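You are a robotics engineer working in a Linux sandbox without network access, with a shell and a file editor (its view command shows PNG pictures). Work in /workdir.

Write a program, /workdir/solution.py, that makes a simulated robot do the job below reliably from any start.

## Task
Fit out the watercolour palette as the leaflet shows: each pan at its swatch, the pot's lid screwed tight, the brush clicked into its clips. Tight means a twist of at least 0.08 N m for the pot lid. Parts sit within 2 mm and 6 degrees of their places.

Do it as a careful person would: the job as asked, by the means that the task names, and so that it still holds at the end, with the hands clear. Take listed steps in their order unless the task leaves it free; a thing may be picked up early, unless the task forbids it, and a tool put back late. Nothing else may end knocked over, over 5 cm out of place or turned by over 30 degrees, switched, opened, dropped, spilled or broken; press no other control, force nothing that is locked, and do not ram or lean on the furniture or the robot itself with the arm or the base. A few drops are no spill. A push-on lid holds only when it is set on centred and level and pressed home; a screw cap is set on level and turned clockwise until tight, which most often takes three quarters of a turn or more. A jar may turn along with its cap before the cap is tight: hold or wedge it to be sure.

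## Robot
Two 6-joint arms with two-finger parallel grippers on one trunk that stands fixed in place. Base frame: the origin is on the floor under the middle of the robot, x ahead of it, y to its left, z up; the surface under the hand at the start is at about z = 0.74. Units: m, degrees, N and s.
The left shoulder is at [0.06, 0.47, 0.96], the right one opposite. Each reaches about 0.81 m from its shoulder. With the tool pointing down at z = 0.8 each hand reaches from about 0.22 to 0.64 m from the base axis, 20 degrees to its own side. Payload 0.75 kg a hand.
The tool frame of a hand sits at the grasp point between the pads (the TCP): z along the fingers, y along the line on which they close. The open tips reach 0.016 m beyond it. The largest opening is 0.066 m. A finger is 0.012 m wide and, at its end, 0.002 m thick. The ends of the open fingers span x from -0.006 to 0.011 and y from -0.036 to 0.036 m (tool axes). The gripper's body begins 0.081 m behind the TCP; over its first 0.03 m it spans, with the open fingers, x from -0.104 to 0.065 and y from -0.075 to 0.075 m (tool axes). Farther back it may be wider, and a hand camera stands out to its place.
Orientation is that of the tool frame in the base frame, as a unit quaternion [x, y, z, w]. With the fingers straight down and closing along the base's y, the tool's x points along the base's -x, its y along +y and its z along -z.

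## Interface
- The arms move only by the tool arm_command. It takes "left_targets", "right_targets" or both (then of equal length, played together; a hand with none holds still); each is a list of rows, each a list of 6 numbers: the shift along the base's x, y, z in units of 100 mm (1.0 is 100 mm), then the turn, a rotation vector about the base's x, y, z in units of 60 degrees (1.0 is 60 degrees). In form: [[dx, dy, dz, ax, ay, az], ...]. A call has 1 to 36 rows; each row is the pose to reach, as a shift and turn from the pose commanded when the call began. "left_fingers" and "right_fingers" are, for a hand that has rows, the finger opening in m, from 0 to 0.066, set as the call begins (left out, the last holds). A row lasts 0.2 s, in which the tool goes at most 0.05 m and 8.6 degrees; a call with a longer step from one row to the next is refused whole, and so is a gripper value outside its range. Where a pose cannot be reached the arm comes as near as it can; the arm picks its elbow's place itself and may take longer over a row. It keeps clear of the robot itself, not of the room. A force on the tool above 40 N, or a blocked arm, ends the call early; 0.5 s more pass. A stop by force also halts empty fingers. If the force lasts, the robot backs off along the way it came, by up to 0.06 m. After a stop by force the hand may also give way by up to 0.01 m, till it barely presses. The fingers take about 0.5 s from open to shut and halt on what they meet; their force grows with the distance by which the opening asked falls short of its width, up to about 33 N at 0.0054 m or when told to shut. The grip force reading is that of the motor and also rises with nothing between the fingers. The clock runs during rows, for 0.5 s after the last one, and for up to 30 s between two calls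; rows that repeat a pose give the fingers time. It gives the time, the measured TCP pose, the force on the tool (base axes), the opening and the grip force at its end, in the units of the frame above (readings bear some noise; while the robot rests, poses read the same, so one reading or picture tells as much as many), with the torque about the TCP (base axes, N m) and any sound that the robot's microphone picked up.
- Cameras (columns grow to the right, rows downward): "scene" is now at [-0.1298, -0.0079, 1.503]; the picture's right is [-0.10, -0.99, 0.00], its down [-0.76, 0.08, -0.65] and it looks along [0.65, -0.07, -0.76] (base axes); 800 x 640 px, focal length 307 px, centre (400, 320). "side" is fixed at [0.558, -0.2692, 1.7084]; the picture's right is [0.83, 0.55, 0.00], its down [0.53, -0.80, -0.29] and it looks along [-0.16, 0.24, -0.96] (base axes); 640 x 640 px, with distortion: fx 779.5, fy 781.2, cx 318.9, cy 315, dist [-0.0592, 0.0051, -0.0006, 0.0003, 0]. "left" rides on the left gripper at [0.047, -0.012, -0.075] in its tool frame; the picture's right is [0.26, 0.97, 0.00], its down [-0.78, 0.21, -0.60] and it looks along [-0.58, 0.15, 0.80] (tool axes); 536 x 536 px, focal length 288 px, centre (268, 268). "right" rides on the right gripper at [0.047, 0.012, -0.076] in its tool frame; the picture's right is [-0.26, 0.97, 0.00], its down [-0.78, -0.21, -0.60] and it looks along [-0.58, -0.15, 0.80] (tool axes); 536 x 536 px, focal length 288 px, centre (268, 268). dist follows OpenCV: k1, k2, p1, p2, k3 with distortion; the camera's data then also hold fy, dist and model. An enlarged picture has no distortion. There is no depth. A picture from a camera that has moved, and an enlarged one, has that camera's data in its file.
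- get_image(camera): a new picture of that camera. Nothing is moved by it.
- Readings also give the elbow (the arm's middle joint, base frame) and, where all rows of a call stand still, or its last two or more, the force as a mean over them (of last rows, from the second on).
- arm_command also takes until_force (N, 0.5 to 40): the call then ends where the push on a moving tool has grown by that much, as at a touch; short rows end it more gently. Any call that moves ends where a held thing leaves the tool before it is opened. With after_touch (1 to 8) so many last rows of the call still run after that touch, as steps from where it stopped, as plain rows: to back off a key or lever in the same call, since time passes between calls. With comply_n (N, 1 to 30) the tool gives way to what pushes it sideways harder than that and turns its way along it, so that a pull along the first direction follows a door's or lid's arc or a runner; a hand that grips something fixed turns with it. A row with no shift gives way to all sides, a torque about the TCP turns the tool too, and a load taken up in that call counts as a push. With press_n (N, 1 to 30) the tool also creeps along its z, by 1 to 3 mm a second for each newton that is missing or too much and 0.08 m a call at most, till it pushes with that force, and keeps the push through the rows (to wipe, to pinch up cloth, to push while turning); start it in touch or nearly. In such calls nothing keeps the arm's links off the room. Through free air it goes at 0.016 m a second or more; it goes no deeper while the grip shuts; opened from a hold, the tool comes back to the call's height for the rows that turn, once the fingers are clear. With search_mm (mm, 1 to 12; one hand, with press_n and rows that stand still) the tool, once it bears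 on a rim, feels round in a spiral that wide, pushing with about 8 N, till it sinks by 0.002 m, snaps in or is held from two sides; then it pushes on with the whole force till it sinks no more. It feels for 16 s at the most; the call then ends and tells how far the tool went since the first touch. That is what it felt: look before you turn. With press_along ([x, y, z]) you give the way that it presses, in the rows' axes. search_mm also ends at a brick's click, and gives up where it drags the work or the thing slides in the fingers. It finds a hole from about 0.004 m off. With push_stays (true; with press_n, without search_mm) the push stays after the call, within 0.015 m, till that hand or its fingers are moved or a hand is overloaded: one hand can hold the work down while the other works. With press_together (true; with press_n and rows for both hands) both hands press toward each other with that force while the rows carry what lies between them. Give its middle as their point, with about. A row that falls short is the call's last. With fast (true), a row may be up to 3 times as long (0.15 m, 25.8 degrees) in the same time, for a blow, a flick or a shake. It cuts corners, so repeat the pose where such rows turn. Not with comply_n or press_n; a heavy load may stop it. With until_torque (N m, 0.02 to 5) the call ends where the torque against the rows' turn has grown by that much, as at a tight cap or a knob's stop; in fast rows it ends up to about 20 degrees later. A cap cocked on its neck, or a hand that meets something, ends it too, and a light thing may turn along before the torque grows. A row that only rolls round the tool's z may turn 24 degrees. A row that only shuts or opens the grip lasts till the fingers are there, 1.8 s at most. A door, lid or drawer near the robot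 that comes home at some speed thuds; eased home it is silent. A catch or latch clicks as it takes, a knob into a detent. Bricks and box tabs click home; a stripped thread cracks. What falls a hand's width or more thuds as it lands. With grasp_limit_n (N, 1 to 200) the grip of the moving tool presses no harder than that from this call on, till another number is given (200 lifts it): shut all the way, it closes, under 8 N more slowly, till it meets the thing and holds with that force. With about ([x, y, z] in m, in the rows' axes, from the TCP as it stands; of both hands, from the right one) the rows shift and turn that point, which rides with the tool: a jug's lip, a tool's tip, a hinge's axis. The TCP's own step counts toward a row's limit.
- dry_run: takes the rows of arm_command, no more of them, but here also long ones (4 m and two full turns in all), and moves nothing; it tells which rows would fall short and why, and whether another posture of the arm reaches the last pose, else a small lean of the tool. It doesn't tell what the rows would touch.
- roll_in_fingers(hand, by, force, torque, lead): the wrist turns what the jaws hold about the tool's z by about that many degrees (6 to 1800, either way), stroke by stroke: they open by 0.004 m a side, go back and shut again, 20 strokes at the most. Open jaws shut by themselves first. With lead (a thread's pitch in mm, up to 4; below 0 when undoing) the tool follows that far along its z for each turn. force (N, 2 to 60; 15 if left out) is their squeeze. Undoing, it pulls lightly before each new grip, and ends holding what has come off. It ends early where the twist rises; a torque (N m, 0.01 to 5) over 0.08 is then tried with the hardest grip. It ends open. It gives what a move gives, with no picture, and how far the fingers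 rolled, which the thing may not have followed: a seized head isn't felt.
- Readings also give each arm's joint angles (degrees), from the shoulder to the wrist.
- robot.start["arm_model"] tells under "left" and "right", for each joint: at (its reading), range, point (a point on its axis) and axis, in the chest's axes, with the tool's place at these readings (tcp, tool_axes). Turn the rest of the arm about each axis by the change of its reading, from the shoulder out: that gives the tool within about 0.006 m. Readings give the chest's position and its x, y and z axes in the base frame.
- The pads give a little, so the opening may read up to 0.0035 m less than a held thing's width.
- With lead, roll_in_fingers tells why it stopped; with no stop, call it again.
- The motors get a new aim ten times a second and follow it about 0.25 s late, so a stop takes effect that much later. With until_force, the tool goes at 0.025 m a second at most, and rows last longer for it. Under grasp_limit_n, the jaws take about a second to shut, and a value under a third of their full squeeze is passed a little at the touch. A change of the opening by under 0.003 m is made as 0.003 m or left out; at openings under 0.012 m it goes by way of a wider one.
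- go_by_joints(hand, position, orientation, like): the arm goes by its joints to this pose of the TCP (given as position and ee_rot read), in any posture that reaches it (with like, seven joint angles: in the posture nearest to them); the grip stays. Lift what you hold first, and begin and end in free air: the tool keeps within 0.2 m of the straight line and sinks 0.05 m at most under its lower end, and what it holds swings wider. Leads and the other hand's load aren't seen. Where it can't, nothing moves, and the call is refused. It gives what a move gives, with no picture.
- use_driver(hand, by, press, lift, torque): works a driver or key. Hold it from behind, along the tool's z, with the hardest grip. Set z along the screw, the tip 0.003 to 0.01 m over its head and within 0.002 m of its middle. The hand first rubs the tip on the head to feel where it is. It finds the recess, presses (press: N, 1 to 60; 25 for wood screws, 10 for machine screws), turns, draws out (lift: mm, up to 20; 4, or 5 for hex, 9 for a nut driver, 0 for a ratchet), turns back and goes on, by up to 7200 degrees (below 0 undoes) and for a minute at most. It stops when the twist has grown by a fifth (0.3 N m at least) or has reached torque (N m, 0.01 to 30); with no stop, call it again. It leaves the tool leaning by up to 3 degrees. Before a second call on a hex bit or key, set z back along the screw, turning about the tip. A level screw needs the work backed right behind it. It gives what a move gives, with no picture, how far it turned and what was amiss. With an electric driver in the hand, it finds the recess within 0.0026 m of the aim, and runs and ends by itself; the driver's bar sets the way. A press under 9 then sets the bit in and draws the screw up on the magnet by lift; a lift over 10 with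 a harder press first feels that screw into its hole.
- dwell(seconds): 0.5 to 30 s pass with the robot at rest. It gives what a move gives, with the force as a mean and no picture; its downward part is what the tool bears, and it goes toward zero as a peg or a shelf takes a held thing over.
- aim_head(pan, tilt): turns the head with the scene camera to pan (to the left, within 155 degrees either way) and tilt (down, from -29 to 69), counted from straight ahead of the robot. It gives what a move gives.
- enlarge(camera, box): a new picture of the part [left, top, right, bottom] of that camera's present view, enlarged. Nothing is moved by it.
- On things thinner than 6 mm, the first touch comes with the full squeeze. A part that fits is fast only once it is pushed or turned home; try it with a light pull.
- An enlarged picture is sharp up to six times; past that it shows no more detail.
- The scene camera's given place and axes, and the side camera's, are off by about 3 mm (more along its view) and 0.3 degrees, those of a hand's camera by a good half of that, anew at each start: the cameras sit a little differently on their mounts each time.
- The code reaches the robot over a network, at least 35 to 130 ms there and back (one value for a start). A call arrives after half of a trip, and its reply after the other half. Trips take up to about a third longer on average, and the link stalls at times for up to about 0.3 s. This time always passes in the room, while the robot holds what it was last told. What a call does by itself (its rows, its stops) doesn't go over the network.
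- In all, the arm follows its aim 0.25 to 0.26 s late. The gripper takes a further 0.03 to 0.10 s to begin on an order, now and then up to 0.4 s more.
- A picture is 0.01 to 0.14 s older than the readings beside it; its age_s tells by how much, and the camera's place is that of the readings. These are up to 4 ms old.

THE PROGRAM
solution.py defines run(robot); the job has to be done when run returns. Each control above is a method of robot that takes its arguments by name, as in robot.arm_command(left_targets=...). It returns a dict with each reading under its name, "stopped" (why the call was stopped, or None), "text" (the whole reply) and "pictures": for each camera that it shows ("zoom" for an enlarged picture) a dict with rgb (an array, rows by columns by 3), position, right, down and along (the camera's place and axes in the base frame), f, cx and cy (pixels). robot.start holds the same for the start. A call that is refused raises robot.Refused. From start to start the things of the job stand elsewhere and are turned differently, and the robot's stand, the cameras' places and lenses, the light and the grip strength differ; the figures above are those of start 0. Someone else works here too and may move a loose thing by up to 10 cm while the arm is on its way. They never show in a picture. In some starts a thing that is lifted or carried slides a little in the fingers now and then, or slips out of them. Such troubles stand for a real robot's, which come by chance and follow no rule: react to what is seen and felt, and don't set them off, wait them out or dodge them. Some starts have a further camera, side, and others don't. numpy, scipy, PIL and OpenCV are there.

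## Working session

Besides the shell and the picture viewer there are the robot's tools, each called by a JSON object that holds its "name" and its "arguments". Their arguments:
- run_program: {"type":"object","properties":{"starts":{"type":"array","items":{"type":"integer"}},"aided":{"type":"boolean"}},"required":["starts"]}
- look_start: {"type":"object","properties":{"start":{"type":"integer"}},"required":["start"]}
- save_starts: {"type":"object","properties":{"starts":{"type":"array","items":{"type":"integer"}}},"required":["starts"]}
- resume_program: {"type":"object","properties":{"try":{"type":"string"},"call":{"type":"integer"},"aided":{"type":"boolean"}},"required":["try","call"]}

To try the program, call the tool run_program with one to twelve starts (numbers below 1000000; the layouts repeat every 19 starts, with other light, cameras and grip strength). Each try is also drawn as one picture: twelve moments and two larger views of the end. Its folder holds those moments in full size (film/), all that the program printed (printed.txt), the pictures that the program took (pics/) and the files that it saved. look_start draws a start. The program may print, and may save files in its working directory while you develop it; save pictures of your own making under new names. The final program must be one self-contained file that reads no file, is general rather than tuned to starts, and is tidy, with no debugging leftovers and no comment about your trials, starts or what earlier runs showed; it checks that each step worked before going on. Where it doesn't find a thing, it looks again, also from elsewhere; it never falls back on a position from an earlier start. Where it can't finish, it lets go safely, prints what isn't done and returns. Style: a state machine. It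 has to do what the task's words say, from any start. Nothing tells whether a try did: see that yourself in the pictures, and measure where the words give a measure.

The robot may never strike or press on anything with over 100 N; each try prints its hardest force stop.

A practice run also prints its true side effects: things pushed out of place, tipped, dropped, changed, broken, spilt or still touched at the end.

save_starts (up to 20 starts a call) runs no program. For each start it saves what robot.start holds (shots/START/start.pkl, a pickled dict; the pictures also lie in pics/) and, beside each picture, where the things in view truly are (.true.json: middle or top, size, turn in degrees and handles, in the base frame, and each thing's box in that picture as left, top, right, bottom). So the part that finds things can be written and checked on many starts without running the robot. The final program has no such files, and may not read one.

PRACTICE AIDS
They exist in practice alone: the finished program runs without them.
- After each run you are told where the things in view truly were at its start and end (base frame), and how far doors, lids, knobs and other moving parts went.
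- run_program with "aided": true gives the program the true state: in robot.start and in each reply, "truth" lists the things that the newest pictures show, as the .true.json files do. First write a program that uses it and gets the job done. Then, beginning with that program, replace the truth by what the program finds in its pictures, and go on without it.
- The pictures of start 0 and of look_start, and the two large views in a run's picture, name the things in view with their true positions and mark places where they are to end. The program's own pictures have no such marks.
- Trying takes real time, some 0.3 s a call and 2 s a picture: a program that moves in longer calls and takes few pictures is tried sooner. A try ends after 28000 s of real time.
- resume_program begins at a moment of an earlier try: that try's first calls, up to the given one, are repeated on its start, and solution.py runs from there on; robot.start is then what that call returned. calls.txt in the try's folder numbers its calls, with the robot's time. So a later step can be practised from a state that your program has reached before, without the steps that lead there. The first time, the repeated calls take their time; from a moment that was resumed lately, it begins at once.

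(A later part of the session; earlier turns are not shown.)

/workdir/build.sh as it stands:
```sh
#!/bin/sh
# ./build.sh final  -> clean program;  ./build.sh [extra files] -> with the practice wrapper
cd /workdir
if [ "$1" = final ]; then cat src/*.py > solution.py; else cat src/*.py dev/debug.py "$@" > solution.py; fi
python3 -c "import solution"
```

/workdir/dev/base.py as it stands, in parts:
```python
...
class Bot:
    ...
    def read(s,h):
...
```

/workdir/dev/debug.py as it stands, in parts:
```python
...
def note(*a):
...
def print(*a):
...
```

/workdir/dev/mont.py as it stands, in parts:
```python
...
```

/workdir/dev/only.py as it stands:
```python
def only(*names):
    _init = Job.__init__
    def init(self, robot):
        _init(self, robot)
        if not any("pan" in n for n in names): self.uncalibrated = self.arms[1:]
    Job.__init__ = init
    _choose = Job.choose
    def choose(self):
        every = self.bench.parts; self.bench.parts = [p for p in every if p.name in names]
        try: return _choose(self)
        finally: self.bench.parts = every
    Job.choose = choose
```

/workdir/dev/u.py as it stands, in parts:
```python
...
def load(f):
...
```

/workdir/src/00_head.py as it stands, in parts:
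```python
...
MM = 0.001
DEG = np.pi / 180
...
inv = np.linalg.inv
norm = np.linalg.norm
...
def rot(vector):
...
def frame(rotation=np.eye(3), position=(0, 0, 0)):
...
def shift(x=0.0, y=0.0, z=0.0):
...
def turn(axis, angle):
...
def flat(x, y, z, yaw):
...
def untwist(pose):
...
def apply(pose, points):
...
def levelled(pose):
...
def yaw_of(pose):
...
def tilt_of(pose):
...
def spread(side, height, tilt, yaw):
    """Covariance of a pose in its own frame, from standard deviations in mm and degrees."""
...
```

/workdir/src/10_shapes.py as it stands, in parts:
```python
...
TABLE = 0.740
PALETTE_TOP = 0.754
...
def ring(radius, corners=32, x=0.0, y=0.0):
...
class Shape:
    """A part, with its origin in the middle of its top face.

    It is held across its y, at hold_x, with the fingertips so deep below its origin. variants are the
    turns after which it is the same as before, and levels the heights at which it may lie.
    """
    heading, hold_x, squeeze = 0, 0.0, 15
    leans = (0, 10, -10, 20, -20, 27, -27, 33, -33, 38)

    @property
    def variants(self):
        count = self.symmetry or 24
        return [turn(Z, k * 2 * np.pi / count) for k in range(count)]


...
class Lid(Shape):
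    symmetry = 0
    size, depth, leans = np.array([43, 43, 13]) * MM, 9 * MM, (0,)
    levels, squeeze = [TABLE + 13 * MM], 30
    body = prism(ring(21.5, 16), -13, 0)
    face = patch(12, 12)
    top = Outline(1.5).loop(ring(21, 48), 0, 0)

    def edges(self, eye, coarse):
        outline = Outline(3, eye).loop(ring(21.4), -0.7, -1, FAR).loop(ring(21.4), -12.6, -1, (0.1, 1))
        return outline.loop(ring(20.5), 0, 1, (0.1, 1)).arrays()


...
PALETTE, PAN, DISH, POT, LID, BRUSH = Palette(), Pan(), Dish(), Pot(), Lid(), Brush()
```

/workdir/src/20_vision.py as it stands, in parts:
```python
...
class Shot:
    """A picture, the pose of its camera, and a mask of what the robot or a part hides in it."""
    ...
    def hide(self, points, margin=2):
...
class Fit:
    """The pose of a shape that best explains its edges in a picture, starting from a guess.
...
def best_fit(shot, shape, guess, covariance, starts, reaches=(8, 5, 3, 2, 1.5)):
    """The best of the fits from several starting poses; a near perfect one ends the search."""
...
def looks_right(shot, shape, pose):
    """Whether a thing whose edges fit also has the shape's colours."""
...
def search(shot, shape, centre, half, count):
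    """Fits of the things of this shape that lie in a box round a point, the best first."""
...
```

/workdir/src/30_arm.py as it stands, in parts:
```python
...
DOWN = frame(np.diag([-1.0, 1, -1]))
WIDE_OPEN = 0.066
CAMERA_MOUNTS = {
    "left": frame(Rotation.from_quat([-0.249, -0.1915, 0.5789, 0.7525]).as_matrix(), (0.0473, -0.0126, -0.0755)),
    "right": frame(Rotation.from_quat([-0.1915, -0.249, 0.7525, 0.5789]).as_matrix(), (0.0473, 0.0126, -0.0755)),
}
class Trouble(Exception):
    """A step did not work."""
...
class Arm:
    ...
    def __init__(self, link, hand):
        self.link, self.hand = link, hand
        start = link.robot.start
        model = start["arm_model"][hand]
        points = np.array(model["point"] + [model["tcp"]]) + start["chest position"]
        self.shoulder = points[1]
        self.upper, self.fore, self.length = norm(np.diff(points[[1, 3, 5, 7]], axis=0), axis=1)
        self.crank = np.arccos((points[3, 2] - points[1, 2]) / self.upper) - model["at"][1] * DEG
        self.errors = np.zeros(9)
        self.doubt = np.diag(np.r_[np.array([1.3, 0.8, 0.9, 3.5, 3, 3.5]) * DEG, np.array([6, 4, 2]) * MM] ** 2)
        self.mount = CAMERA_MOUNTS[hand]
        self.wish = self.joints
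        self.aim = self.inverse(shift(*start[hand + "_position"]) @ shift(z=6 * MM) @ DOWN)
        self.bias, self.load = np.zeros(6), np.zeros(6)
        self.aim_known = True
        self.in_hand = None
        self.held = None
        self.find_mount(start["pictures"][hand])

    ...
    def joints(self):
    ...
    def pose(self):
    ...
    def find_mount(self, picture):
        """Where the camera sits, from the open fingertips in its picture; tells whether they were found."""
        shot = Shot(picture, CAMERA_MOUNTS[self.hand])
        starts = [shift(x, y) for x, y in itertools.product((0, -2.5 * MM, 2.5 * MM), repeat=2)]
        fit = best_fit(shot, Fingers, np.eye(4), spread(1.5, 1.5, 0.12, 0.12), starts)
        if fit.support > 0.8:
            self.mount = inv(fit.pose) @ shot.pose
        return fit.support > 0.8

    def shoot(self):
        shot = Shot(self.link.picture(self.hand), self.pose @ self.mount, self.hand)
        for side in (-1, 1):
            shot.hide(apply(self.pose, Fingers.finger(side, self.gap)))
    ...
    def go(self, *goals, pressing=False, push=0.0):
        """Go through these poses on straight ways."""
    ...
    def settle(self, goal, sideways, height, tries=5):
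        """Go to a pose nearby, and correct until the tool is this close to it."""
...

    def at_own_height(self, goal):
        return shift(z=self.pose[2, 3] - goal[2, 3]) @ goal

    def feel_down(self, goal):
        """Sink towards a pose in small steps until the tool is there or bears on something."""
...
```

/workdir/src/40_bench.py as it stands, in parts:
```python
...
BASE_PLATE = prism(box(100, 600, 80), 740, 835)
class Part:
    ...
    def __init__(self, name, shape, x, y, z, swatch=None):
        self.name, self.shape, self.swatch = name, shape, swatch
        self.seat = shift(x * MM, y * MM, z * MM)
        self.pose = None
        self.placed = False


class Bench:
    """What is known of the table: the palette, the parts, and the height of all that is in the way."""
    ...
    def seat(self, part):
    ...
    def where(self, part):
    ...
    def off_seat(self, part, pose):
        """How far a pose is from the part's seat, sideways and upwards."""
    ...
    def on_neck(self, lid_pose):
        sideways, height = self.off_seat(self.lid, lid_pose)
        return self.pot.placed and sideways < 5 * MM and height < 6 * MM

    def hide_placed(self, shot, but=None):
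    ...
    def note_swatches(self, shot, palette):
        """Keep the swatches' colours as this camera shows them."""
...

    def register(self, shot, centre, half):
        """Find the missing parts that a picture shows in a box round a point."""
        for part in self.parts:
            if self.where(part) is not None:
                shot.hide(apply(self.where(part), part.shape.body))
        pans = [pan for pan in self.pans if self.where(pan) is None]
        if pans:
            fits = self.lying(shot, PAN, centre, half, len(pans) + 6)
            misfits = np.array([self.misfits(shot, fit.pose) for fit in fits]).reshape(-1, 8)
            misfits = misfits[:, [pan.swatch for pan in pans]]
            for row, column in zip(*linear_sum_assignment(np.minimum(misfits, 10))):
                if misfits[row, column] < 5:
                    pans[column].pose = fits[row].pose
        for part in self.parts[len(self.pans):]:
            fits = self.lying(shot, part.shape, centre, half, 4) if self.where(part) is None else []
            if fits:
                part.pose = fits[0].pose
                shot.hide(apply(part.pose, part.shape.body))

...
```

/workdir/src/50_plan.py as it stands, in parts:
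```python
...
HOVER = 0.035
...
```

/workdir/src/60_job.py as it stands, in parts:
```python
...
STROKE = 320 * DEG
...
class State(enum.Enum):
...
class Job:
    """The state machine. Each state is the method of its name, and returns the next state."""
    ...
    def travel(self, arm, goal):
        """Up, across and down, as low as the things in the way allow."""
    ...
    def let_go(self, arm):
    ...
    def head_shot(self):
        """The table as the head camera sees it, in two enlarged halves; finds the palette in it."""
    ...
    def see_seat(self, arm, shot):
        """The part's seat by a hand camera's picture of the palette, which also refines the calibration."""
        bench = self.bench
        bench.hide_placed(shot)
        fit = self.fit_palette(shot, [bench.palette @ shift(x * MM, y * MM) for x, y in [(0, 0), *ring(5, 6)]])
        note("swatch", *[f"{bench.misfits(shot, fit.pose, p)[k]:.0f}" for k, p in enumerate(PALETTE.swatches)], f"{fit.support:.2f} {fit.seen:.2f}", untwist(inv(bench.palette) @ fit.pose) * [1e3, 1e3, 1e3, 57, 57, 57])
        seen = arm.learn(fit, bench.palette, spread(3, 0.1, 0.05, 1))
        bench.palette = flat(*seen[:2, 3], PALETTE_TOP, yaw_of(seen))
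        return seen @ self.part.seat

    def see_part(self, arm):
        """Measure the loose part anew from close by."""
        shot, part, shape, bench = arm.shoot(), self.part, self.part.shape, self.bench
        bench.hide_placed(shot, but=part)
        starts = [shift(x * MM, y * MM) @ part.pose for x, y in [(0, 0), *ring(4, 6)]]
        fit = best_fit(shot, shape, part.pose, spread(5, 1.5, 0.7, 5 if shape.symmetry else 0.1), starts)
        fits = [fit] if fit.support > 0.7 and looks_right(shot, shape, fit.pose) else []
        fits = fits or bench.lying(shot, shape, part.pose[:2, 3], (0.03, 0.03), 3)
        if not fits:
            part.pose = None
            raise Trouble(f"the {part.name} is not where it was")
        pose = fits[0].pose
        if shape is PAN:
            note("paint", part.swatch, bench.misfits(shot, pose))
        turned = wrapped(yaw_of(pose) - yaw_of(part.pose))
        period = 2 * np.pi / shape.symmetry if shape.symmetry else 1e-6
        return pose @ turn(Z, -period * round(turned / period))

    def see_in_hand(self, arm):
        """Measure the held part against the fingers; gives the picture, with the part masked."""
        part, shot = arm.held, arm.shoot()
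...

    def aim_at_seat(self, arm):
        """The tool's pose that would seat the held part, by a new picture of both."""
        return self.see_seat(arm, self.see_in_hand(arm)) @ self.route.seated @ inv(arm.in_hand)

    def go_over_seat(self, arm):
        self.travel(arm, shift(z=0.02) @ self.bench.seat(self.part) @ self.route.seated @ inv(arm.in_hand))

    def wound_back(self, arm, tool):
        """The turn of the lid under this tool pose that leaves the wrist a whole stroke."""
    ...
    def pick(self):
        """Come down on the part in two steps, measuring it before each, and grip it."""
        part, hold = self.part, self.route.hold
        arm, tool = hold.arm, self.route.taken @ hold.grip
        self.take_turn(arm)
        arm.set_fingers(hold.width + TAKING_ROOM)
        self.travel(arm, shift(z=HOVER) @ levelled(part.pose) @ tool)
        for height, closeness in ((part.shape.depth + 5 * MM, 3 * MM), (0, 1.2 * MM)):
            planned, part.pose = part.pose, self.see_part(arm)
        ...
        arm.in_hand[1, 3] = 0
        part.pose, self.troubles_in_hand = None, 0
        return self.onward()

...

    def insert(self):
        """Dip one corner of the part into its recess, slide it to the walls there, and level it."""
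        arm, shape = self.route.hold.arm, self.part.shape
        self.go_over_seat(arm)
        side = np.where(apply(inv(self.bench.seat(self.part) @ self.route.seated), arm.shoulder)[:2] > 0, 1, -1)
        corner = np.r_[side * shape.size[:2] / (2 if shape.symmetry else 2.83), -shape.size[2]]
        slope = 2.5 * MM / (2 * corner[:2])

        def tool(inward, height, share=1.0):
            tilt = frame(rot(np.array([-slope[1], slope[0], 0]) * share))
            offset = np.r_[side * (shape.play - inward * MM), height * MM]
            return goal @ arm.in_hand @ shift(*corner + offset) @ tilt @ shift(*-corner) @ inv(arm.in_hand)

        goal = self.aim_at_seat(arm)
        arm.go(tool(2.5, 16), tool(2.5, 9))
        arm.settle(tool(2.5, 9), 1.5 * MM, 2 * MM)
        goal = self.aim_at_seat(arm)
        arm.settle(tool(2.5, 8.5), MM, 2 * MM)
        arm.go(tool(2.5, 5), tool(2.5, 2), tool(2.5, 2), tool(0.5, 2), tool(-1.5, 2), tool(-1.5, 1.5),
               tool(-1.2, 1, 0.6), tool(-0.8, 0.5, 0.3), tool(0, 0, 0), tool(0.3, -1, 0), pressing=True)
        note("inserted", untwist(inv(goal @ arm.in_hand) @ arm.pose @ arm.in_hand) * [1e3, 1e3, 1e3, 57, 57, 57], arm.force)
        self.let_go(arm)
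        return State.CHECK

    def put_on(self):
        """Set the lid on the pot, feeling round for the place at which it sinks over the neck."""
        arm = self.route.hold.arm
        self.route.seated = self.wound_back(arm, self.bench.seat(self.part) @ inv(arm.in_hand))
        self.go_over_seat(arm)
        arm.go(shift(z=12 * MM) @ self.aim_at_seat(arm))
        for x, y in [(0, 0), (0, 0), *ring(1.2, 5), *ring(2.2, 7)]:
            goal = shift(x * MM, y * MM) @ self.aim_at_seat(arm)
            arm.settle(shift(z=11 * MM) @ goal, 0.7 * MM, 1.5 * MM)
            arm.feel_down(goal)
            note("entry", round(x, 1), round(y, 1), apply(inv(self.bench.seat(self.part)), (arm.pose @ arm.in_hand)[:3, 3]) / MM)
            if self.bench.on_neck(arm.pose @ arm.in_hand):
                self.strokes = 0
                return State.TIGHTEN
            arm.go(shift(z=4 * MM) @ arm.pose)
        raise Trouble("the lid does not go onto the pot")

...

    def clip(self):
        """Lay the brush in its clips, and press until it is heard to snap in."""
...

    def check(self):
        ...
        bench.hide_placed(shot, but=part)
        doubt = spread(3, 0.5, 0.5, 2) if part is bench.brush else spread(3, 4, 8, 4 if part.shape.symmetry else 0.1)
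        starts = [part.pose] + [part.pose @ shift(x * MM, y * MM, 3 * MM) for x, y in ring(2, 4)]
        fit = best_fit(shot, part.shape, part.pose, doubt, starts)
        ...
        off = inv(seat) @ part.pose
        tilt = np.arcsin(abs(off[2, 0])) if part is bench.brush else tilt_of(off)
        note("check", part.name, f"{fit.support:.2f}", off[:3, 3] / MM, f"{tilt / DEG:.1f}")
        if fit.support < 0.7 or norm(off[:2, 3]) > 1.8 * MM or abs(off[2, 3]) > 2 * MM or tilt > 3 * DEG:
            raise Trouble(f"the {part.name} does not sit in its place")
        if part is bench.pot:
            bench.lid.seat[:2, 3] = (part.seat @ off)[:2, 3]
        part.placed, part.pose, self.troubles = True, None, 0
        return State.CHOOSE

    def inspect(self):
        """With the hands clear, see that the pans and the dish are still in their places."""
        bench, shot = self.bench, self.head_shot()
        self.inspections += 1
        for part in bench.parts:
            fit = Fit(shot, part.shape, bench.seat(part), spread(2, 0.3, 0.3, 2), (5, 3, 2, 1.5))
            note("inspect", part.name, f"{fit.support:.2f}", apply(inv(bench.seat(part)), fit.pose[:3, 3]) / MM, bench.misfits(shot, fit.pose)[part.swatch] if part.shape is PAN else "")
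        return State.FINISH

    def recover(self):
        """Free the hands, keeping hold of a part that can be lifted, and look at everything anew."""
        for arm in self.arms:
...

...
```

```bash
cd /workdir && cp -r src src_bak_020 && python3 - <<'EOF'
import re
def sub(path, old, new):
    s = open(path).read()
    assert s.count(old) == 1, (path, old, s.count(old))
    open(path, 'w').write(s.replace(old, new))

# shapes
sub('src/10_shapes.py', '''    turns after which it is the same as before, and levels the heights at which it may lie.
    """
    heading, hold_x, squeeze = 0, 0.0, 15
''', '''    turns after which it is the same as before, and levels the heights at which it may lie. leeway is
    how far from its seat, sideways and in height, it may be measured and still count as seated.
    """
    heading, hold_x, squeeze = 0, 0.0, 15
    leeway = (1.8 * MM, 2 * MM)
''')
sub('src/10_shapes.py', '''    levels, squeeze = [TABLE + 13 * MM], 30
''', '''    levels, squeeze, leeway = [TABLE + 13 * MM], 33, (2.5 * MM, MM)
''')

# arm
sub('src/30_arm.py', '''        self.mount = CAMERA_MOUNTS[hand]
''', '''        self.mount, self.mount_known = CAMERA_MOUNTS[hand], False
''')
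sub('src/30_arm.py', '''        """Where the camera sits, from the open fingertips in its picture; tells whether they were found."""
''', '''        """Where the camera sits, from the open fingertips in its picture."""
''')
sub('src/30_arm.py', '''            self.mount = inv(fit.pose) @ shot.pose
        return fit.support > 0.8

    def shoot(self):
        shot = Shot(self.link.picture(self.hand), self.pose @ self.mount, self.hand)
''', '''            self.mount, self.mount_known = inv(fit.pose) @ shot.pose, True

    def shoot(self):
        picture = self.link.picture(self.hand)
        if not self.mount_known and self.gap > WIDE_OPEN - MM:
            self.find_mount(picture)
        shot = Shot(picture, self.pose @ self.mount, self.hand)
''')
sub('src/30_arm.py', '''    def at_own_height(self, goal):
''', '''    def tipped(self, goal, corner, tilt, offset):
        """The tool's pose that has the held part tilted about a corner, and shifted, from where goal has it."""
        return goal @ self.in_hand @ frame(rot(tilt), corner + offset) @ shift(*-corner) @ inv(self.in_hand)

    def at_own_height(self, goal):
''')

# bench
sub('src/40_bench.py', '''        return self.pot.placed and sideways < 5 * MM and height < 6 * MM
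''', '''        return self.pot.placed and sideways < 5 * MM and height < 5.5 * MM and tilt_of(lid_pose) < 4 * DEG
''')
sub('src/40_bench.py', '''    def register(self, shot, centre, half):
        """Find the missing parts that a picture shows in a box round a point."""
        for part in self.parts:
''', '''    def at_seat(self, shot, part):
        """The part's pose if the picture shows it at its seat, else None."""
        fit = Fit(shot, part.shape, self.seat(part), spread(2, 1, 0.5, 2), (5, 3, 2, 1.5))
        there = fit.support > 0.68 and self.off_seat(part, fit.pose)[0] < 4 * MM
        painted = part.shape is not PAN or self.misfits(shot, fit.pose)[part.swatch] < 8
        return fit.pose if there and painted and looks_right(shot, part.shape, fit.pose) else None

    def register(self, shot, centre, half):
        """Find the missing parts that a picture shows at their seats or in a box round a point."""
        for part in self.parts:
            if self.where(part) is None and part.tried:
                part.pose = self.at_seat(shot, part)
        for part in self.parts:
''')
sub('src/40_bench.py', '''        self.placed = False
''', '''        self.tried = self.placed = False
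''')

# job
sub('src/60_job.py', '''        note("swatch", *[f"{bench.misfits(shot, fit.pose, p)[k]:.0f}" for k, p in enumerate(PALETTE.swatches)], f"{fit.support:.2f} {fit.seen:.2f}", untwist(inv(bench.palette) @ fit.pose) * [1e3, 1e3, 1e3, 57, 57, 57])
''', '''        note("swatch", *[f"{bench.misfits(shot, fit.pose, p)[k]:.0f}" for k, p in enumerate(PALETTE.swatches)], f"{fit.support:.2f} {fit.seen:.2f}", untwist(inv(bench.palette) @ fit.pose) * [1e3, 1e3, 1e3, 57, 57, 57])
        if sum(bench.misfits(shot, fit.pose, points)[k] > 8 for k, points in enumerate(PALETTE.swatches)) > 1:
            raise Trouble("the swatches are not where they were")
''')
sub('src/60_job.py', '''        if shape is PAN:
            note("paint", part.swatch, bench.misfits(shot, pose))
''', '''        if shape is PAN:
            misfits = bench.misfits(shot, pose)
            note("paint", part.swatch, misfits)
            likest = bench.pans[misfits.argmin()]
            if misfits[part.swatch] > 8 and not likest.placed:
                part.pose, likest.pose = likest.pose, pose
                raise Trouble(f"what was taken for {part.name} is {likest.name}")
''')
sub('src/60_job.py', '''        part.pose, self.troubles_in_hand = None, 0
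''', '''        part.pose, part.tried, self.troubles_in_hand = None, True, 0
''')
s = open('src/60_job.py').read()
a, b = s.index('    def insert(self):'), s.index('    def clip(self):')
s = s[:a] + '''    def insert(self):
        """Dip one corner of the part into its recess, slide it to the walls there, and level it."""
        arm, shape = self.route.hold.arm, self.part.shape
        self.go_over_seat(arm)
        side = self.near_side(arm)
        corner = np.r_[side * shape.size[:2] / (2 if shape.symmetry else 2.83), -shape.size[2]]
        tilt = np.cross(Z, np.r_[1.25 * MM / corner[:2], 0])

        def tool(inward, height, share=1.0):
            return arm.tipped(goal, corner, share * tilt, np.r_[side * (shape.play - inward * MM), height * MM])

        goal = self.aim_at_seat(arm)
        arm.go(tool(2.5, 16), tool(2.5, 9))
        arm.settle(tool(2.5, 9), 1.5 * MM, 2 * MM)
        goal = self.aim_at_seat(arm)
        arm.settle(tool(2.5, 8.5), MM, 2 * MM)
        arm.go(tool(2.5, 5), tool(2.5, 2), tool(2.5, 2), tool(0.5, 2), tool(-1.5, 2), tool(-1.5, 1.5),
               tool(-1.2, 1, 0.6), tool(-0.8, 0.5, 0.3), tool(0, 0, 0), tool(0.3, -1, 0), pressing=True)
        note("inserted", untwist(inv(goal @ arm.in_hand) @ arm.pose @ arm.in_hand) * [1e3, 1e3, 1e3, 57, 57, 57], arm.force)
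        self.let_go(arm)
        return State.CHECK

    def put_on(self):
        """Measure the pot from beside the lid; hook one side of the lid over its neck, and level it."""
        arm, lid, bench = self.route.hold.arm, self.part, self.bench
        self.route.seated = self.wound_back(arm, bench.seat(lid) @ inv(arm.in_hand))
        self.travel(arm, shift(z=0.02) @ self.seating(arm, bench.seat(lid)) @ shift(x=-0.036))
        goal = self.seating(arm, self.see_neck(arm))
        if tilt_of(goal @ DOWN) > 5 * DEG:
            raise Trouble("the lid has tipped in the fingers")
        side = self.near_side(arm)[1]
        corner = np.array([0, 18.5 * side, -13]) * MM

        def tool(outward, height, share=1.0):
            return arm.tipped(goal, corner, -share * side * 9 * DEG * X, np.array([0, side * outward, height]) * MM)

        arm.go(tool(3, 17), tool(3, 12))
        arm.settle(tool(3, 11.5), MM, 1.5 * MM)
        note("lid over", untwist(inv(tool(3, 0) @ arm.in_hand) @ arm.pose @ arm.in_hand) * [1e3, 1e3, 1e3, 57, 57, 57], arm.force)
        arm.feel_down(tool(3, 6.8))
        note("lid dipped", untwist(inv(tool(3, 0) @ arm.in_hand) @ arm.pose @ arm.in_hand) * [1e3, 1e3, 1e3, 57, 57, 57], arm.force)
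        arm.go(tool(1, 5.8), tool(-1, 5.8), tool(-2.5, 5.8), tool(-2.5, 5.8), tool(-2.2, 5.5, 0.66),
               tool(-1.8, 5.2, 0.33), tool(-1, 5, 0), tool(0, 4, 0), pressing=True)
        note("lid level", untwist(inv(goal @ arm.in_hand) @ arm.pose @ arm.in_hand) * [1e3, 1e3, 1e3, 57, 57, 57], arm.force)
        arm.feel_down(goal)
        note("lid down", untwist(inv(goal @ arm.in_hand) @ arm.pose @ arm.in_hand) * [1e3, 1e3, 1e3, 57, 57, 57], arm.force)
        self.see_in_hand(arm)
        if not bench.on_neck(arm.pose @ arm.in_hand):
            raise Trouble("the lid is not on the pot's neck")
        self.strokes = 0
        return State.TIGHTEN

    def tighten(self):
        """One stroke of the wrist. The lid is pressed down, so that the pot turns along only once it is tight."""
        lid, hold, bench = self.part, self.route.hold, self.bench
        arm, twists, tight = hold.arm, [], False
        start, run_down = levelled(arm.pose @ arm.in_hand), self.strokes >= 2
        for angle in np.arange(40 * DEG, STROKE / 2 - arm.joints[5] + 5 * DEG, 40 * DEG):
            goal = arm.at_own_height(start @ turn(Z, -angle) @ inv(arm.in_hand))
            arm.go(goal, pressing=True, push=19 if run_down else 13)
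            twists.append(arm.torque)
            note(f"turn {angle / DEG:.0f}", apply(inv(self.bench.seat(lid)), (arm.pose @ arm.in_hand)[:3, 3]) / MM, f"{arm.torque:.2f}", arm.force)
            slid = bench.off_seat(lid, arm.pose @ arm.in_hand)[1] < -4 * MM
            tight = run_down and len(twists) >= 4 - 2 * slid and np.median(twists[-4:]) > 0.14
            if tight or slid:
                break
        arm.go(arm.pose)
        self.let_go(arm)
        lid.pose = flat(*lid.pose[:2, 3], max(lid.pose[2, 3], bench.seat(lid)[2, 3]), yaw_of(lid.pose))
        self.strokes += 1
        if tight:
            inward = (bench.palette - lid.pose)[:2, 3]
            arm.go(flat(*lid.pose[:2, 3], bench.seat(lid)[2, 3] + HOVER, np.arctan2(inward[1], inward[0])) @ hold.grip)
            return State.CHECK
        if self.strokes > 4:
            raise Trouble("the lid does not get tight")
        self.route.taken = self.wound_back(arm, lid.pose @ hold.grip)
        return State.PICK

''' + s[b:]
open('src/60_job.py', 'w').write(s)
sub('src/60_job.py', '''    def aim_at_seat(self, arm):
        """The tool's pose that would seat the held part, by a new picture of both."""
        return self.see_seat(arm, self.see_in_hand(arm)) @ self.route.seated @ inv(arm.in_hand)

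    def go_over_seat(self, arm):
        self.travel(arm, shift(z=0.02) @ self.bench.seat(self.part) @ self.route.seated @ inv(arm.in_hand))
''', '''    def see_neck(self, arm):
        """The lid's seat by a picture of the held lid and the pot."""
        bench, shot = self.bench, self.see_in_hand(arm)
        guess = bench.seat(bench.pot)
        starts = [guess @ shift(x * MM, y * MM) for x, y in [(0, 0), *ring(3, 6)]]
        fit = best_fit(shot, POT, guess, spread(3, 0.7, 0.3, 0.1), starts)
        note("neck", f"{fit.support:.2f} {fit.seen:.2f}", untwist(inv(guess) @ fit.pose) * [1e3, 1e3, 1e3, 57, 57, 57])
        if fit.support < 0.7:
            raise Trouble("the pot is not where it was")
        bench.palette = shift(*(fit.pose - guess)[:2, 3]) @ bench.palette
        return bench.seat(bench.lid)

    # aiming

    def seating(self, arm, seat):
        """The tool's pose that has the held part on this seat."""
        return seat @ self.route.seated @ inv(arm.in_hand)

    def aim_at_seat(self, arm):
        return self.seating(arm, self.see_seat(arm, self.see_in_hand(arm)))

    def go_over_seat(self, arm):
        self.travel(arm, shift(z=0.02) @ self.seating(arm, self.bench.seat(self.part)))

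    def near_side(self, arm):
        """The signs of x and y on the seated part's side that is towards the arm's shoulder."""
        return np.where(apply(inv(self.bench.seat(self.part) @ self.route.seated), arm.shoulder)[:2] > 0, 1, -1)
''')
sub('src/60_job.py', '''        if fit.support < 0.7 or norm(off[:2, 3]) > 1.8 * MM or abs(off[2, 3]) > 2 * MM or tilt > 3 * DEG:
            raise Trouble(f"the {part.name} does not sit in its place")
        if part is bench.pot:
            bench.lid.seat[:2, 3] = (part.seat @ off)[:2, 3]
''', '''        sideways, height = part.shape.leeway
        if fit.support < 0.7 or norm(off[:2, 3]) > sideways or abs(off[2, 3]) > height or tilt > 3 * DEG:
            raise Trouble(f"the {part.name} does not sit in its place")
''')
s = open('src/60_job.py').read()
a, b = s.index('    def inspect(self):'), s.index('    def recover(self):')
s = s[:a] + '''    def inspect(self):
        """With the hands clear, see that the parts are still in their places."""
        bench, shot = self.bench, self.head_shot()
        self.inspections += 1
        for part in bench.parts:
            fit = Fit(shot, part.shape, bench.seat(part), spread(2, 1, 0.5, 2), (5, 3, 2, 1.5)); note("inspect", part.name, f"{fit.support:.2f}", apply(inv(bench.seat(part)), fit.pose[:3, 3]) / MM, bench.misfits(shot, fit.pose)[part.swatch] if part.shape is PAN else "", bench.at_seat(shot, part) is not None)
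        for part in bench.parts:
            part.placed = part is bench.pot or bench.at_seat(shot, part) is not None
        return State.SURVEY if self.inspections < 3 and not all(part.placed for part in bench.parts) else State.FINISH

''' + s[b:]
open('src/60_job.py', 'w').write(s)
EOF
python3 - <<'EOF'
import sys; sys.path.insert(0,'/workdir/dev')
from core import *
# the tilt must equal the earlier one
c=np.array([.012,-.018,-.0135]); sl=2.5*MM/(2*c[:2]); print([-sl[1],sl[0],0], np.cross(Z,np.r_[1.25*MM/c[:2],0]))
print(apply(frame(rot(-9*DEG*X)),[0,-.037,0]))
EOF
grep -n "inspect" runs/020_start0/notes.txt
```

```text
[np.float64(0.06944444444444445), np.float64(0.10416666666666667), 0] [ 0.07  0.1  -0.  ]
[ 0.   -0.04  0.01]
137:[327] inspect pan 1 1.00 [0.46 0.72 0.02] 0.0
138:[327] inspect pan 2 1.00 [0.39 0.28 0.03] 0.0
139:[327] inspect pan 3 1.00 [0.23 0.81 0.03] 0.0
140:[327] inspect pan 4 1.00 [0.1  0.93 0.04] 0.0
141:[327] inspect pan 5 1.00 [0.2  0.75 0.03] 0.0
142:[327] inspect pan 6 1.00 [0.18 0.87 0.03] 0.0
143:[327] inspect pan 7 0.88 [-0.05  1.03  0.02] 0.0
144:[327] inspect pan 8 0.99 [-0.03  1.   -0.  ] 0.0
145:[327] inspect mixing dish 1.00 [-0.46  1.7   0.12] 
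146:[327] inspect pot 0.12 [ 0.33 -1.86 -0.02] 
147:[327] inspect lid 0.75 [-0.88  0.57  0.05] 
148:[327] inspect brush 0.97 [-0.33  0.66  0.13] 
```

```bash
cd /workdir && cat > dev/t26.py <<'EOF'
from core import *
for r in sorted(sum((glob.glob(f'/workdir/runs/{x}*') for x in sys.argv[1:]),[])):
    Z_=sorted(glob.glob(r+'/pics/*zoom.png'),key=lambda f:int(os.path.basename(f).split('_')[0]))
    for i in range(0,len(Z_),2):
        a,b=load(Z_[i]),load(Z_[i+1]);a['rgb']=np.hstack([a['rgb'],b['rgb']]);sh=Shot(a);sh.hide(BASE_PLATE)
        f=search(sh,PALETTE,(0.44,-0.06,PALETTE_TOP),(0.25,0.4),3)[0]
        B=Bench();B.palette=flat(*f.pose[:2,3],PALETTE_TOP,yaw_of(f.pose));B.note_swatches(sh,B.palette)
        o=[]
        for p in B.parts:
            g=Fit(sh,p.shape,B.seat(p),spread(2,1,.5,2),(5,3,2,1.5));o.append(f"{g.support:.2f}{'*' if B.at_seat(sh,p) is not None else ' '}")
        print(os.path.basename(r),os.path.basename(Z_[i])[:4],*o)
        if i>=14: break
EOF
python3 dev/t26.py 020 019 017
```

```text
017_start0 006_ 0.23  0.33  0.25  0.38  0.53  0.51  0.35  0.30  0.17  0.20  0.00  0.41 
017_start0 191_ 0.26  0.24  0.41  0.42  0.51  0.36  0.24  0.21  1.00* 0.21  0.82* 0.61 
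017_start0 204_ 0.22  0.22  0.39  0.43  0.52  0.47  0.24  0.21  1.00* 0.23  0.82* 0.59 
017_start2 006_ 0.42  0.38  0.44  0.38  0.36  0.36  0.36  0.33  0.28  0.21  0.18  0.47 
017_start2 192_ 0.35  0.45  0.41  0.45  0.34  0.36  0.36  0.31  1.00* 0.21  0.93* 1.00*
017_start2 205_ 0.34  0.45  0.39  0.46  0.35  0.37  0.36  0.30  1.00* 0.21  0.93* 1.00*
019_start0 006_ 0.33  0.35  0.40  0.40  0.43  0.48  0.36  0.26  0.24  0.16  0.00  0.27 
019_start5 006_ 0.26  0.39  0.38  0.40  0.37  0.31  0.22  0.25  0.28  0.21  0.12  0.55 
020_start0 006_ 0.34  0.36  0.34  0.41  0.48  0.31  0.34  0.29  0.24  0.13  0.00  0.24 
020_start0 365_ 1.00* 1.00* 1.00* 1.00* 1.00* 1.00* 0.88* 0.99* 1.00* 0.12  0.75* 0.97*
020_start2 006_ 0.42  0.38  0.44  0.39  0.36  0.36  0.36  0.33  0.28  0.20  0.18  0.47 
020_start2 131_ 1.00* 1.00* 1.00* 0.71* 0.34  0.37  0.36  0.32  0.34  0.21  0.00  0.48 
020_start2 257_ 1.00* 1.00* 1.00* 1.00* 1.00* 0.99* 0.33  0.34  0.29  0.22  0.00  0.48 
020_start2 511_ 1.00* 1.00* 1.00* 1.00* 1.00* 0.99* 1.00* 0.99* 1.00* 0.98* 0.32  0.41 
020_start2 549_ 1.00* 1.00* 1.00* 1.00* 0.94* 0.98* 0.66  0.82* 1.00* 0.25  0.75* 0.41 
020_start2 590_ 1.00* 1.00* 1.00* 1.00* 1.00* 0.98* 0.68* 0.78* 1.00* 0.26  0.80* 0.47 
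020_start2 630_ 1.00* 1.00* 1.00* 1.00* 1.00* 0.99* 0.70* 0.85* 1.00* 0.25  0.84* 0.42 
020_start2 670_ 1.00* 1.00* 1.00* 1.00* 1.00* 0.98* 0.66  0.82* 1.00* 0.25  0.80* 0.41 
```

```bash
cd /workdir && cat > dev/ed.py <<'EOF'
def sub(path, old, new):
    path = '/workdir/src/' + path
    s = open(path).read()
    assert s.count(old) == 1, (path, old, s.count(old))
    open(path, 'w').write(s.replace(old, new))
def between(path, a, b, new):
    path = '/workdir/src/' + path
    s = open(path).read()
    i = s.index(a); j = s.index(b, i)
    open(path, 'w').write(s[:i] + new + s[j:])
EOF
python3 - <<'EOF'
import sys; sys.path.insert(0,'/workdir/dev')
from ed import *
sub('40_bench.py','there = fit.support > 0.68 and','there = fit.support > 0.62 and')
between('60_job.py','    def inspect(self):','    def recover(self):','''    def inspect(self):
        """With the hands clear, see that the parts are still in their places. The lid stands for the pot."""
        bench, shot = self.bench, self.head_shot()
        bench.lid.placed = bench.at_seat(shot, bench.lid) is not None
        shot.hide(np.vstack([apply(bench.seat(part), part.shape.body) for part in (bench.pot, bench.lid)]))
        for part in bench.parts:
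            if part not in (bench.pot, bench.lid):
                part.placed = bench.at_seat(shot, part) is not None
        note("inspect", *[f"{Fit(shot, part.shape, bench.seat(part), spread(2, 1, 0.5, 2), (5, 3, 2, 1.5)).support:.2f}" for part in bench.parts], [part.name for part in bench.parts if not part.placed])
        self.inspections += 1
        return State.FINISH if self.inspections > 2 or all(part.placed for part in bench.parts) else State.SURVEY

''')
sub('60_job.py','''                self.let_go(arm)
                self.part.pose = goal @ arm.in_hand
                return State.CHECK
''','''                self.let_go(arm)
                return self.tick_off()
''')
sub('60_job.py','''        part.placed, part.pose, self.troubles = True, None, 0
        return State.CHOOSE
''','''        return self.tick_off()

    def tick_off(self):
        self.part.placed, self.part.pose, self.troubles = True, None, 0
        return State.CHOOSE
''')
sub('60_job.py','''        doubt = spread(3, 0.5, 0.5, 2) if part is bench.brush else spread(3, 4, 8, 4 if part.shape.symmetry else 0.1)
''','''        doubt = spread(3, 4, 8, 4 if part.shape.symmetry else 0.1)
''')
sub('60_job.py','''        tilt = np.arcsin(abs(off[2, 0])) if part is bench.brush else tilt_of(off)
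        note("check", part.name, f"{fit.support:.2f}", off[:3, 3] / MM, f"{tilt / DEG:.1f}")
''','''        note("check", part.name, f"{fit.support:.2f}", off[:3, 3] / MM, f"{tilt_of(off) / DEG:.1f}")
''')
sub('60_job.py','or tilt > 3 * DEG:','or tilt_of(off) > 3 * DEG:')
EOF
cat > dev/x6.py <<'EOF'
only("pot", "lid")
EOF
cat >> dev/only.py <<'EOF'
    Job.inspect = lambda self: State.FINISH
EOF
./build.sh dev/only.py dev/x6.py && cat > dev/n.sh <<'EOF'
#!/bin/sh
# n.sh RUN pattern
for r in /workdir/runs/$1*; do echo "== $(basename $r)"; grep -E "$2" $r/notes.txt | sed 's/  */ /g' | cut -c1-${3:-130}; done
EOF
chmod +x dev/n.sh
```

```text
(no output)
```

{"name": "run_program", "arguments": {"starts": [2,0,6,9], "aided": true}}

```text
start 2: the program ran to its end; ended at 198 s after 109 calls; force stops 0; side effects: none; picture: runs/021_start2/film.png
truly, at the start (base frame, m): watercolour palette middle [0.481, -0.067, 0.748], turned -91.0 degrees; paint pan middle [0.415, 0.199, 0.747], turned 132.0 degrees; paint pan middle [0.241, 0.087, 0.747], turned 2.0 degrees; paint pan middle [0.578, 0.167, 0.747], turned -164.0 degrees; paint pan middle [0.296, 0.136, 0.747], turned -78.0 degrees; paint pan middle [0.35, 0.28, 0.747], turned 170.0 degrees; paint pan middle [0.482, 0.237, 0.747], turned -26.0 degrees; paint pan middle [0.301, 0.23, 0.747], turned 86.0 degrees; paint pan middle [0.473, 0.144, 0.747], turned 116.0 degrees; mixing dish middle [0.549, -0.346, 0.748], turned 15.0 degrees; water pot middle [0.437, -0.245, 0.759], turned -172.0 degrees; pot lid middle [0.343, -0.316, 0.746], turned 96.0 degrees; travel brush middle [0.268, -0.143, 0.752], turned -77.0 degrees; brush rest middle [0.268, -0.139, 0.746], turned -77.0 degrees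; mould rib middle [0.282, 0.355, 0.747], turned -90.0 degrees; mould rib middle [0.282, 0.4, 0.747], turned -90.0 degrees
truly, at the end (base frame, m): watercolour palette middle [0.48, -0.067, 0.748], turned -92.0 degrees; paint pan middle [0.415, 0.199, 0.747], turned 132.0 degrees; paint pan middle [0.241, 0.087, 0.747], turned 2.0 degrees; paint pan middle [0.578, 0.167, 0.747], turned -164.0 degrees; paint pan middle [0.296, 0.136, 0.747], turned -78.0 degrees; paint pan middle [0.35, 0.28, 0.747], turned 170.0 degrees; paint pan middle [0.482, 0.237, 0.747], turned -26.0 degrees; paint pan middle [0.301, 0.23, 0.747], turned 86.0 degrees; paint pan middle [0.473, 0.144, 0.747], turned 116.0 degrees; mixing dish middle [0.549, -0.346, 0.748], turned 15.0 degrees; water pot middle [0.419, -0.139, 0.767], turned -135.0 degrees; pot lid middle [0.419, -0.139, 0.784], turned -112.0 degrees; travel brush middle [0.268, -0.143, 0.752], turned -77.0 degrees; mould rib middle [0.282, 0.4, 0.747], turned -90.0 degrees; mould rib middle [0.282, 0.445, 0.747], turned -90.0 degrees; mould rib middle [0.282, 0.355, 0.747], turned -90.0 degrees
[109] Not done: pan 1, pan 2, pan 3, pan 4, pan 5, pan 6, pan 7, pan 8, mixing dish, brush

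start 0: the program ran to its end; ended at 263 s after 153 calls; force stops 0; side effects: none; picture: runs/021_start0/film.png
truly, at the start (base frame, m): watercolour palette middle [0.425, -0.052, 0.748], turned -90.0 degrees; paint pan middle [0.427, 0.194, 0.747], turned -132.0 degrees; paint pan middle [0.382, 0.134, 0.747], turned -66.0 degrees; paint pan middle [0.515, 0.13, 0.747], turned 42.0 degrees; paint pan middle [0.24, 0.167, 0.747], turned -173.0 degrees; paint pan middle [0.324, 0.186, 0.747], turned 129.0 degrees; paint pan middle [0.503, 0.217, 0.747], turned -152.0 degrees; paint pan middle [0.281, 0.253, 0.747], turned -100.0 degrees; paint pan middle [0.452, 0.117, 0.747], turned 52.0 degrees; mixing dish middle [0.52, -0.226, 0.748], turned 1.0 degrees; water pot middle [0.397, -0.234, 0.759], turned -22.0 degrees; pot lid middle [0.31, -0.332, 0.746], turned 164.0 degrees; travel brush middle [0.239, -0.191, 0.752], turned -101.0 degrees; brush rest middle [0.24, -0.187, 0.746], turned -101.0 degrees; mould rib middle [0.282, 0.355, 0.747], turned -90.0 degrees; mould rib middle [0.282, 0.4, 0.747], turned -90.0 degrees
truly, at the end (base frame, m): watercolour palette middle [0.425, -0.053, 0.748], turned -90.0 degrees; paint pan middle [0.427, 0.194, 0.747], turned -132.0 degrees; paint pan middle [0.382, 0.134, 0.747], turned -66.0 degrees; paint pan middle [0.515, 0.13, 0.747], turned 42.0 degrees; paint pan middle [0.24, 0.167, 0.747], turned -173.0 degrees; paint pan middle [0.324, 0.186, 0.747], turned 129.0 degrees; paint pan middle [0.503, 0.217, 0.747], turned -152.0 degrees; paint pan middle [0.281, 0.253, 0.747], turned -100.0 degrees; paint pan middle [0.452, 0.117, 0.747], turned 52.0 degrees; mixing dish middle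 [0.52, -0.226, 0.748], turned 1.0 degrees; water pot middle [0.367, -0.127, 0.767], turned 83.0 degrees; pot lid middle [0.367, -0.127, 0.784], turned 32.0 degrees; travel brush middle [0.239, -0.191, 0.752], turned -101.0 degrees; mould rib middle [0.282, 0.445, 0.747], turned -90.0 degrees; mould rib middle [0.282, 0.4, 0.747], turned -90.0 degrees; mould rib middle [0.282, 0.49, 0.747], turned -90.0 degrees
[48] put_on: the lid is not on the pot's neck
[66] put_on: the lid is not on the pot's neck
[153] Not done: pan 1, pan 2, pan 3, pan 4, pan 5, pan 6, pan 7, pan 8, mixing dish, brush

start 6: the program ran to its end; ended at 180 s after 95 calls; force stops 0; side effects: none; picture: runs/021_start6/film.png
truly, at the start (base frame, m): watercolour palette middle [0.424, -0.055, 0.748], turned -91.0 degrees; paint pan middle [0.57, 0.1, 0.747], turned 91.0 degrees; paint pan middle [0.252, 0.009, 0.747], turned 26.0 degrees; paint pan middle [0.564, 0.198, 0.747], turned 104.0 degrees; paint pan middle [0.228, 0.118, 0.747], turned 97.0 degrees; paint pan middle [0.447, 0.206, 0.747], turned 159.0 degrees; paint pan middle [0.499, 0.129, 0.747], turned -14.0 degrees; paint pan middle [0.22, 0.188, 0.747], turned -107.0 degrees; paint pan middle [0.354, 0.115, 0.747], turned -130.0 degrees; mixing dish middle [0.507, -0.243, 0.748], turned -178.0 degrees; water pot middle [0.24, -0.117, 0.759], turned 161.0 degrees; pot lid middle [0.364, -0.289, 0.746], turned 94.0 degrees; travel brush middle [0.241, -0.277, 0.752], turned -105.0 degrees; brush rest middle [0.243, -0.274, 0.746], turned -105.0 degrees; mould rib middle [0.282, 0.355, 0.747], turned -90.0 degrees; mould rib middle [0.282, 0.4, 0.747], turned -90.0 degrees
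truly, at the end (base frame, m): watercolour palette middle [0.423, -0.056, 0.748], turned -91.0 degrees; paint pan middle [0.57, 0.1, 0.747], turned 91.0 degrees; paint pan middle [0.252, 0.009, 0.747], turned 26.0 degrees; paint pan middle [0.564, 0.198, 0.747], turned 104.0 degrees; paint pan middle [0.228, 0.118, 0.747], turned 97.0 degrees; paint pan middle [0.447, 0.206, 0.747], turned 159.0 degrees; paint pan middle [0.499, 0.129, 0.747], turned -14.0 degrees; paint pan middle [0.22, 0.188, 0.747], turned -107.0 degrees; paint pan middle [0.354, 0.115, 0.747], turned -130.0 degrees; mixing dish middle [0.507, -0.243, 0.748], turned -178.0 degrees; water pot middle [0.363, -0.128, 0.767], turned 93.0 degrees; pot lid middle [0.363, -0.128, 0.784], turned -36.0 degrees; travel brush middle [0.241, -0.277, 0.752], turned -105.0 degrees; mould rib middle [0.282, 0.445, 0.747], turned -90.0 degrees; mould rib middle [0.282, 0.4, 0.747], turned -90.0 degrees; mould rib middle [0.282, 0.49, 0.747], turned -90.0 degrees
[95] Not done: pan 1, pan 2, pan 3, pan 4, pan 5, pan 6, pan 7, pan 8, mixing dish, brush

start 9: the program ran to its end; ended at 211 s after 123 calls; force stops 0; side effects: none; picture: runs/021_start9/film.png
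truly, at the start (base frame, m): watercolour palette middle [0.42, -0.05, 0.748], turned -90.0 degrees; paint pan middle [0.42, 0.2, 0.747], turned -71.0 degrees; paint pan middle [0.391, 0.123, 0.747], turned 136.0 degrees; paint pan middle [0.552, 0.174, 0.747], turned -41.0 degrees; paint pan middle [0.231, 0.088, 0.747], turned 161.0 degrees; paint pan middle [0.246, 0.188, 0.747], turned -120.0 degrees; paint pan middle [0.518, 0.117, 0.747], turned 117.0 degrees; paint pan middle [0.255, 0.284, 0.747], turned 173.0 degrees; paint pan middle [0.487, 0.216, 0.747], turned 129.0 degrees; mixing dish middle [0.517, -0.285, 0.748], turned -122.0 degrees; water pot middle [0.407, -0.231, 0.759], turned -73.0 degrees; pot lid middle [0.399, -0.325, 0.746], turned 170.0 degrees; travel brush middle [0.232, -0.211, 0.752], turned -81.0 degrees; brush rest middle [0.232, -0.207, 0.746], turned -81.0 degrees; mould rib middle [0.282, 0.355, 0.747], turned -90.0 degrees; deckle frame middle [0.47, 0.405, 0.746], turned -90.0 degrees
truly, at the end (base frame, m): watercolour palette middle [0.419, -0.051, 0.748], turned -90.0 degrees; paint pan middle [0.42, 0.2, 0.747], turned -71.0 degrees; paint pan middle [0.391, 0.123, 0.747], turned 136.0 degrees; paint pan middle [0.552, 0.174, 0.747], turned -41.0 degrees; paint pan middle [0.231, 0.088, 0.747], turned 161.0 degrees; paint pan middle [0.246, 0.188, 0.747], turned -120.0 degrees; paint pan middle [0.518, 0.117, 0.747], turned 117.0 degrees; paint pan middle [0.255, 0.284, 0.747], turned 173.0 degrees; paint pan middle [0.487, 0.216, 0.747], turned 129.0 degrees; mixing dish middle [0.517, -0.285, 0.748], turned -122.0 degrees; water pot middle [0.361, -0.127, 0.767], turned 42.0 degrees; pot lid middle [0.361, -0.127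, 0.784], turned 48.0 degrees; travel brush middle [0.232, -0.211, 0.752], turned -81.0 degrees; mould rib middle [0.282, 0.4, 0.747], turned -90.0 degrees; mould rib middle [0.282, 0.445, 0.747], turned -90.0 degrees; mould rib middle [0.282, 0.355, 0.747], turned -90.0 degrees
[123] Not done: pan 1, pan 2, pan 3, pan 4, pan 5, pan 6, pan 7, pan 8, mixing dish, brush
```

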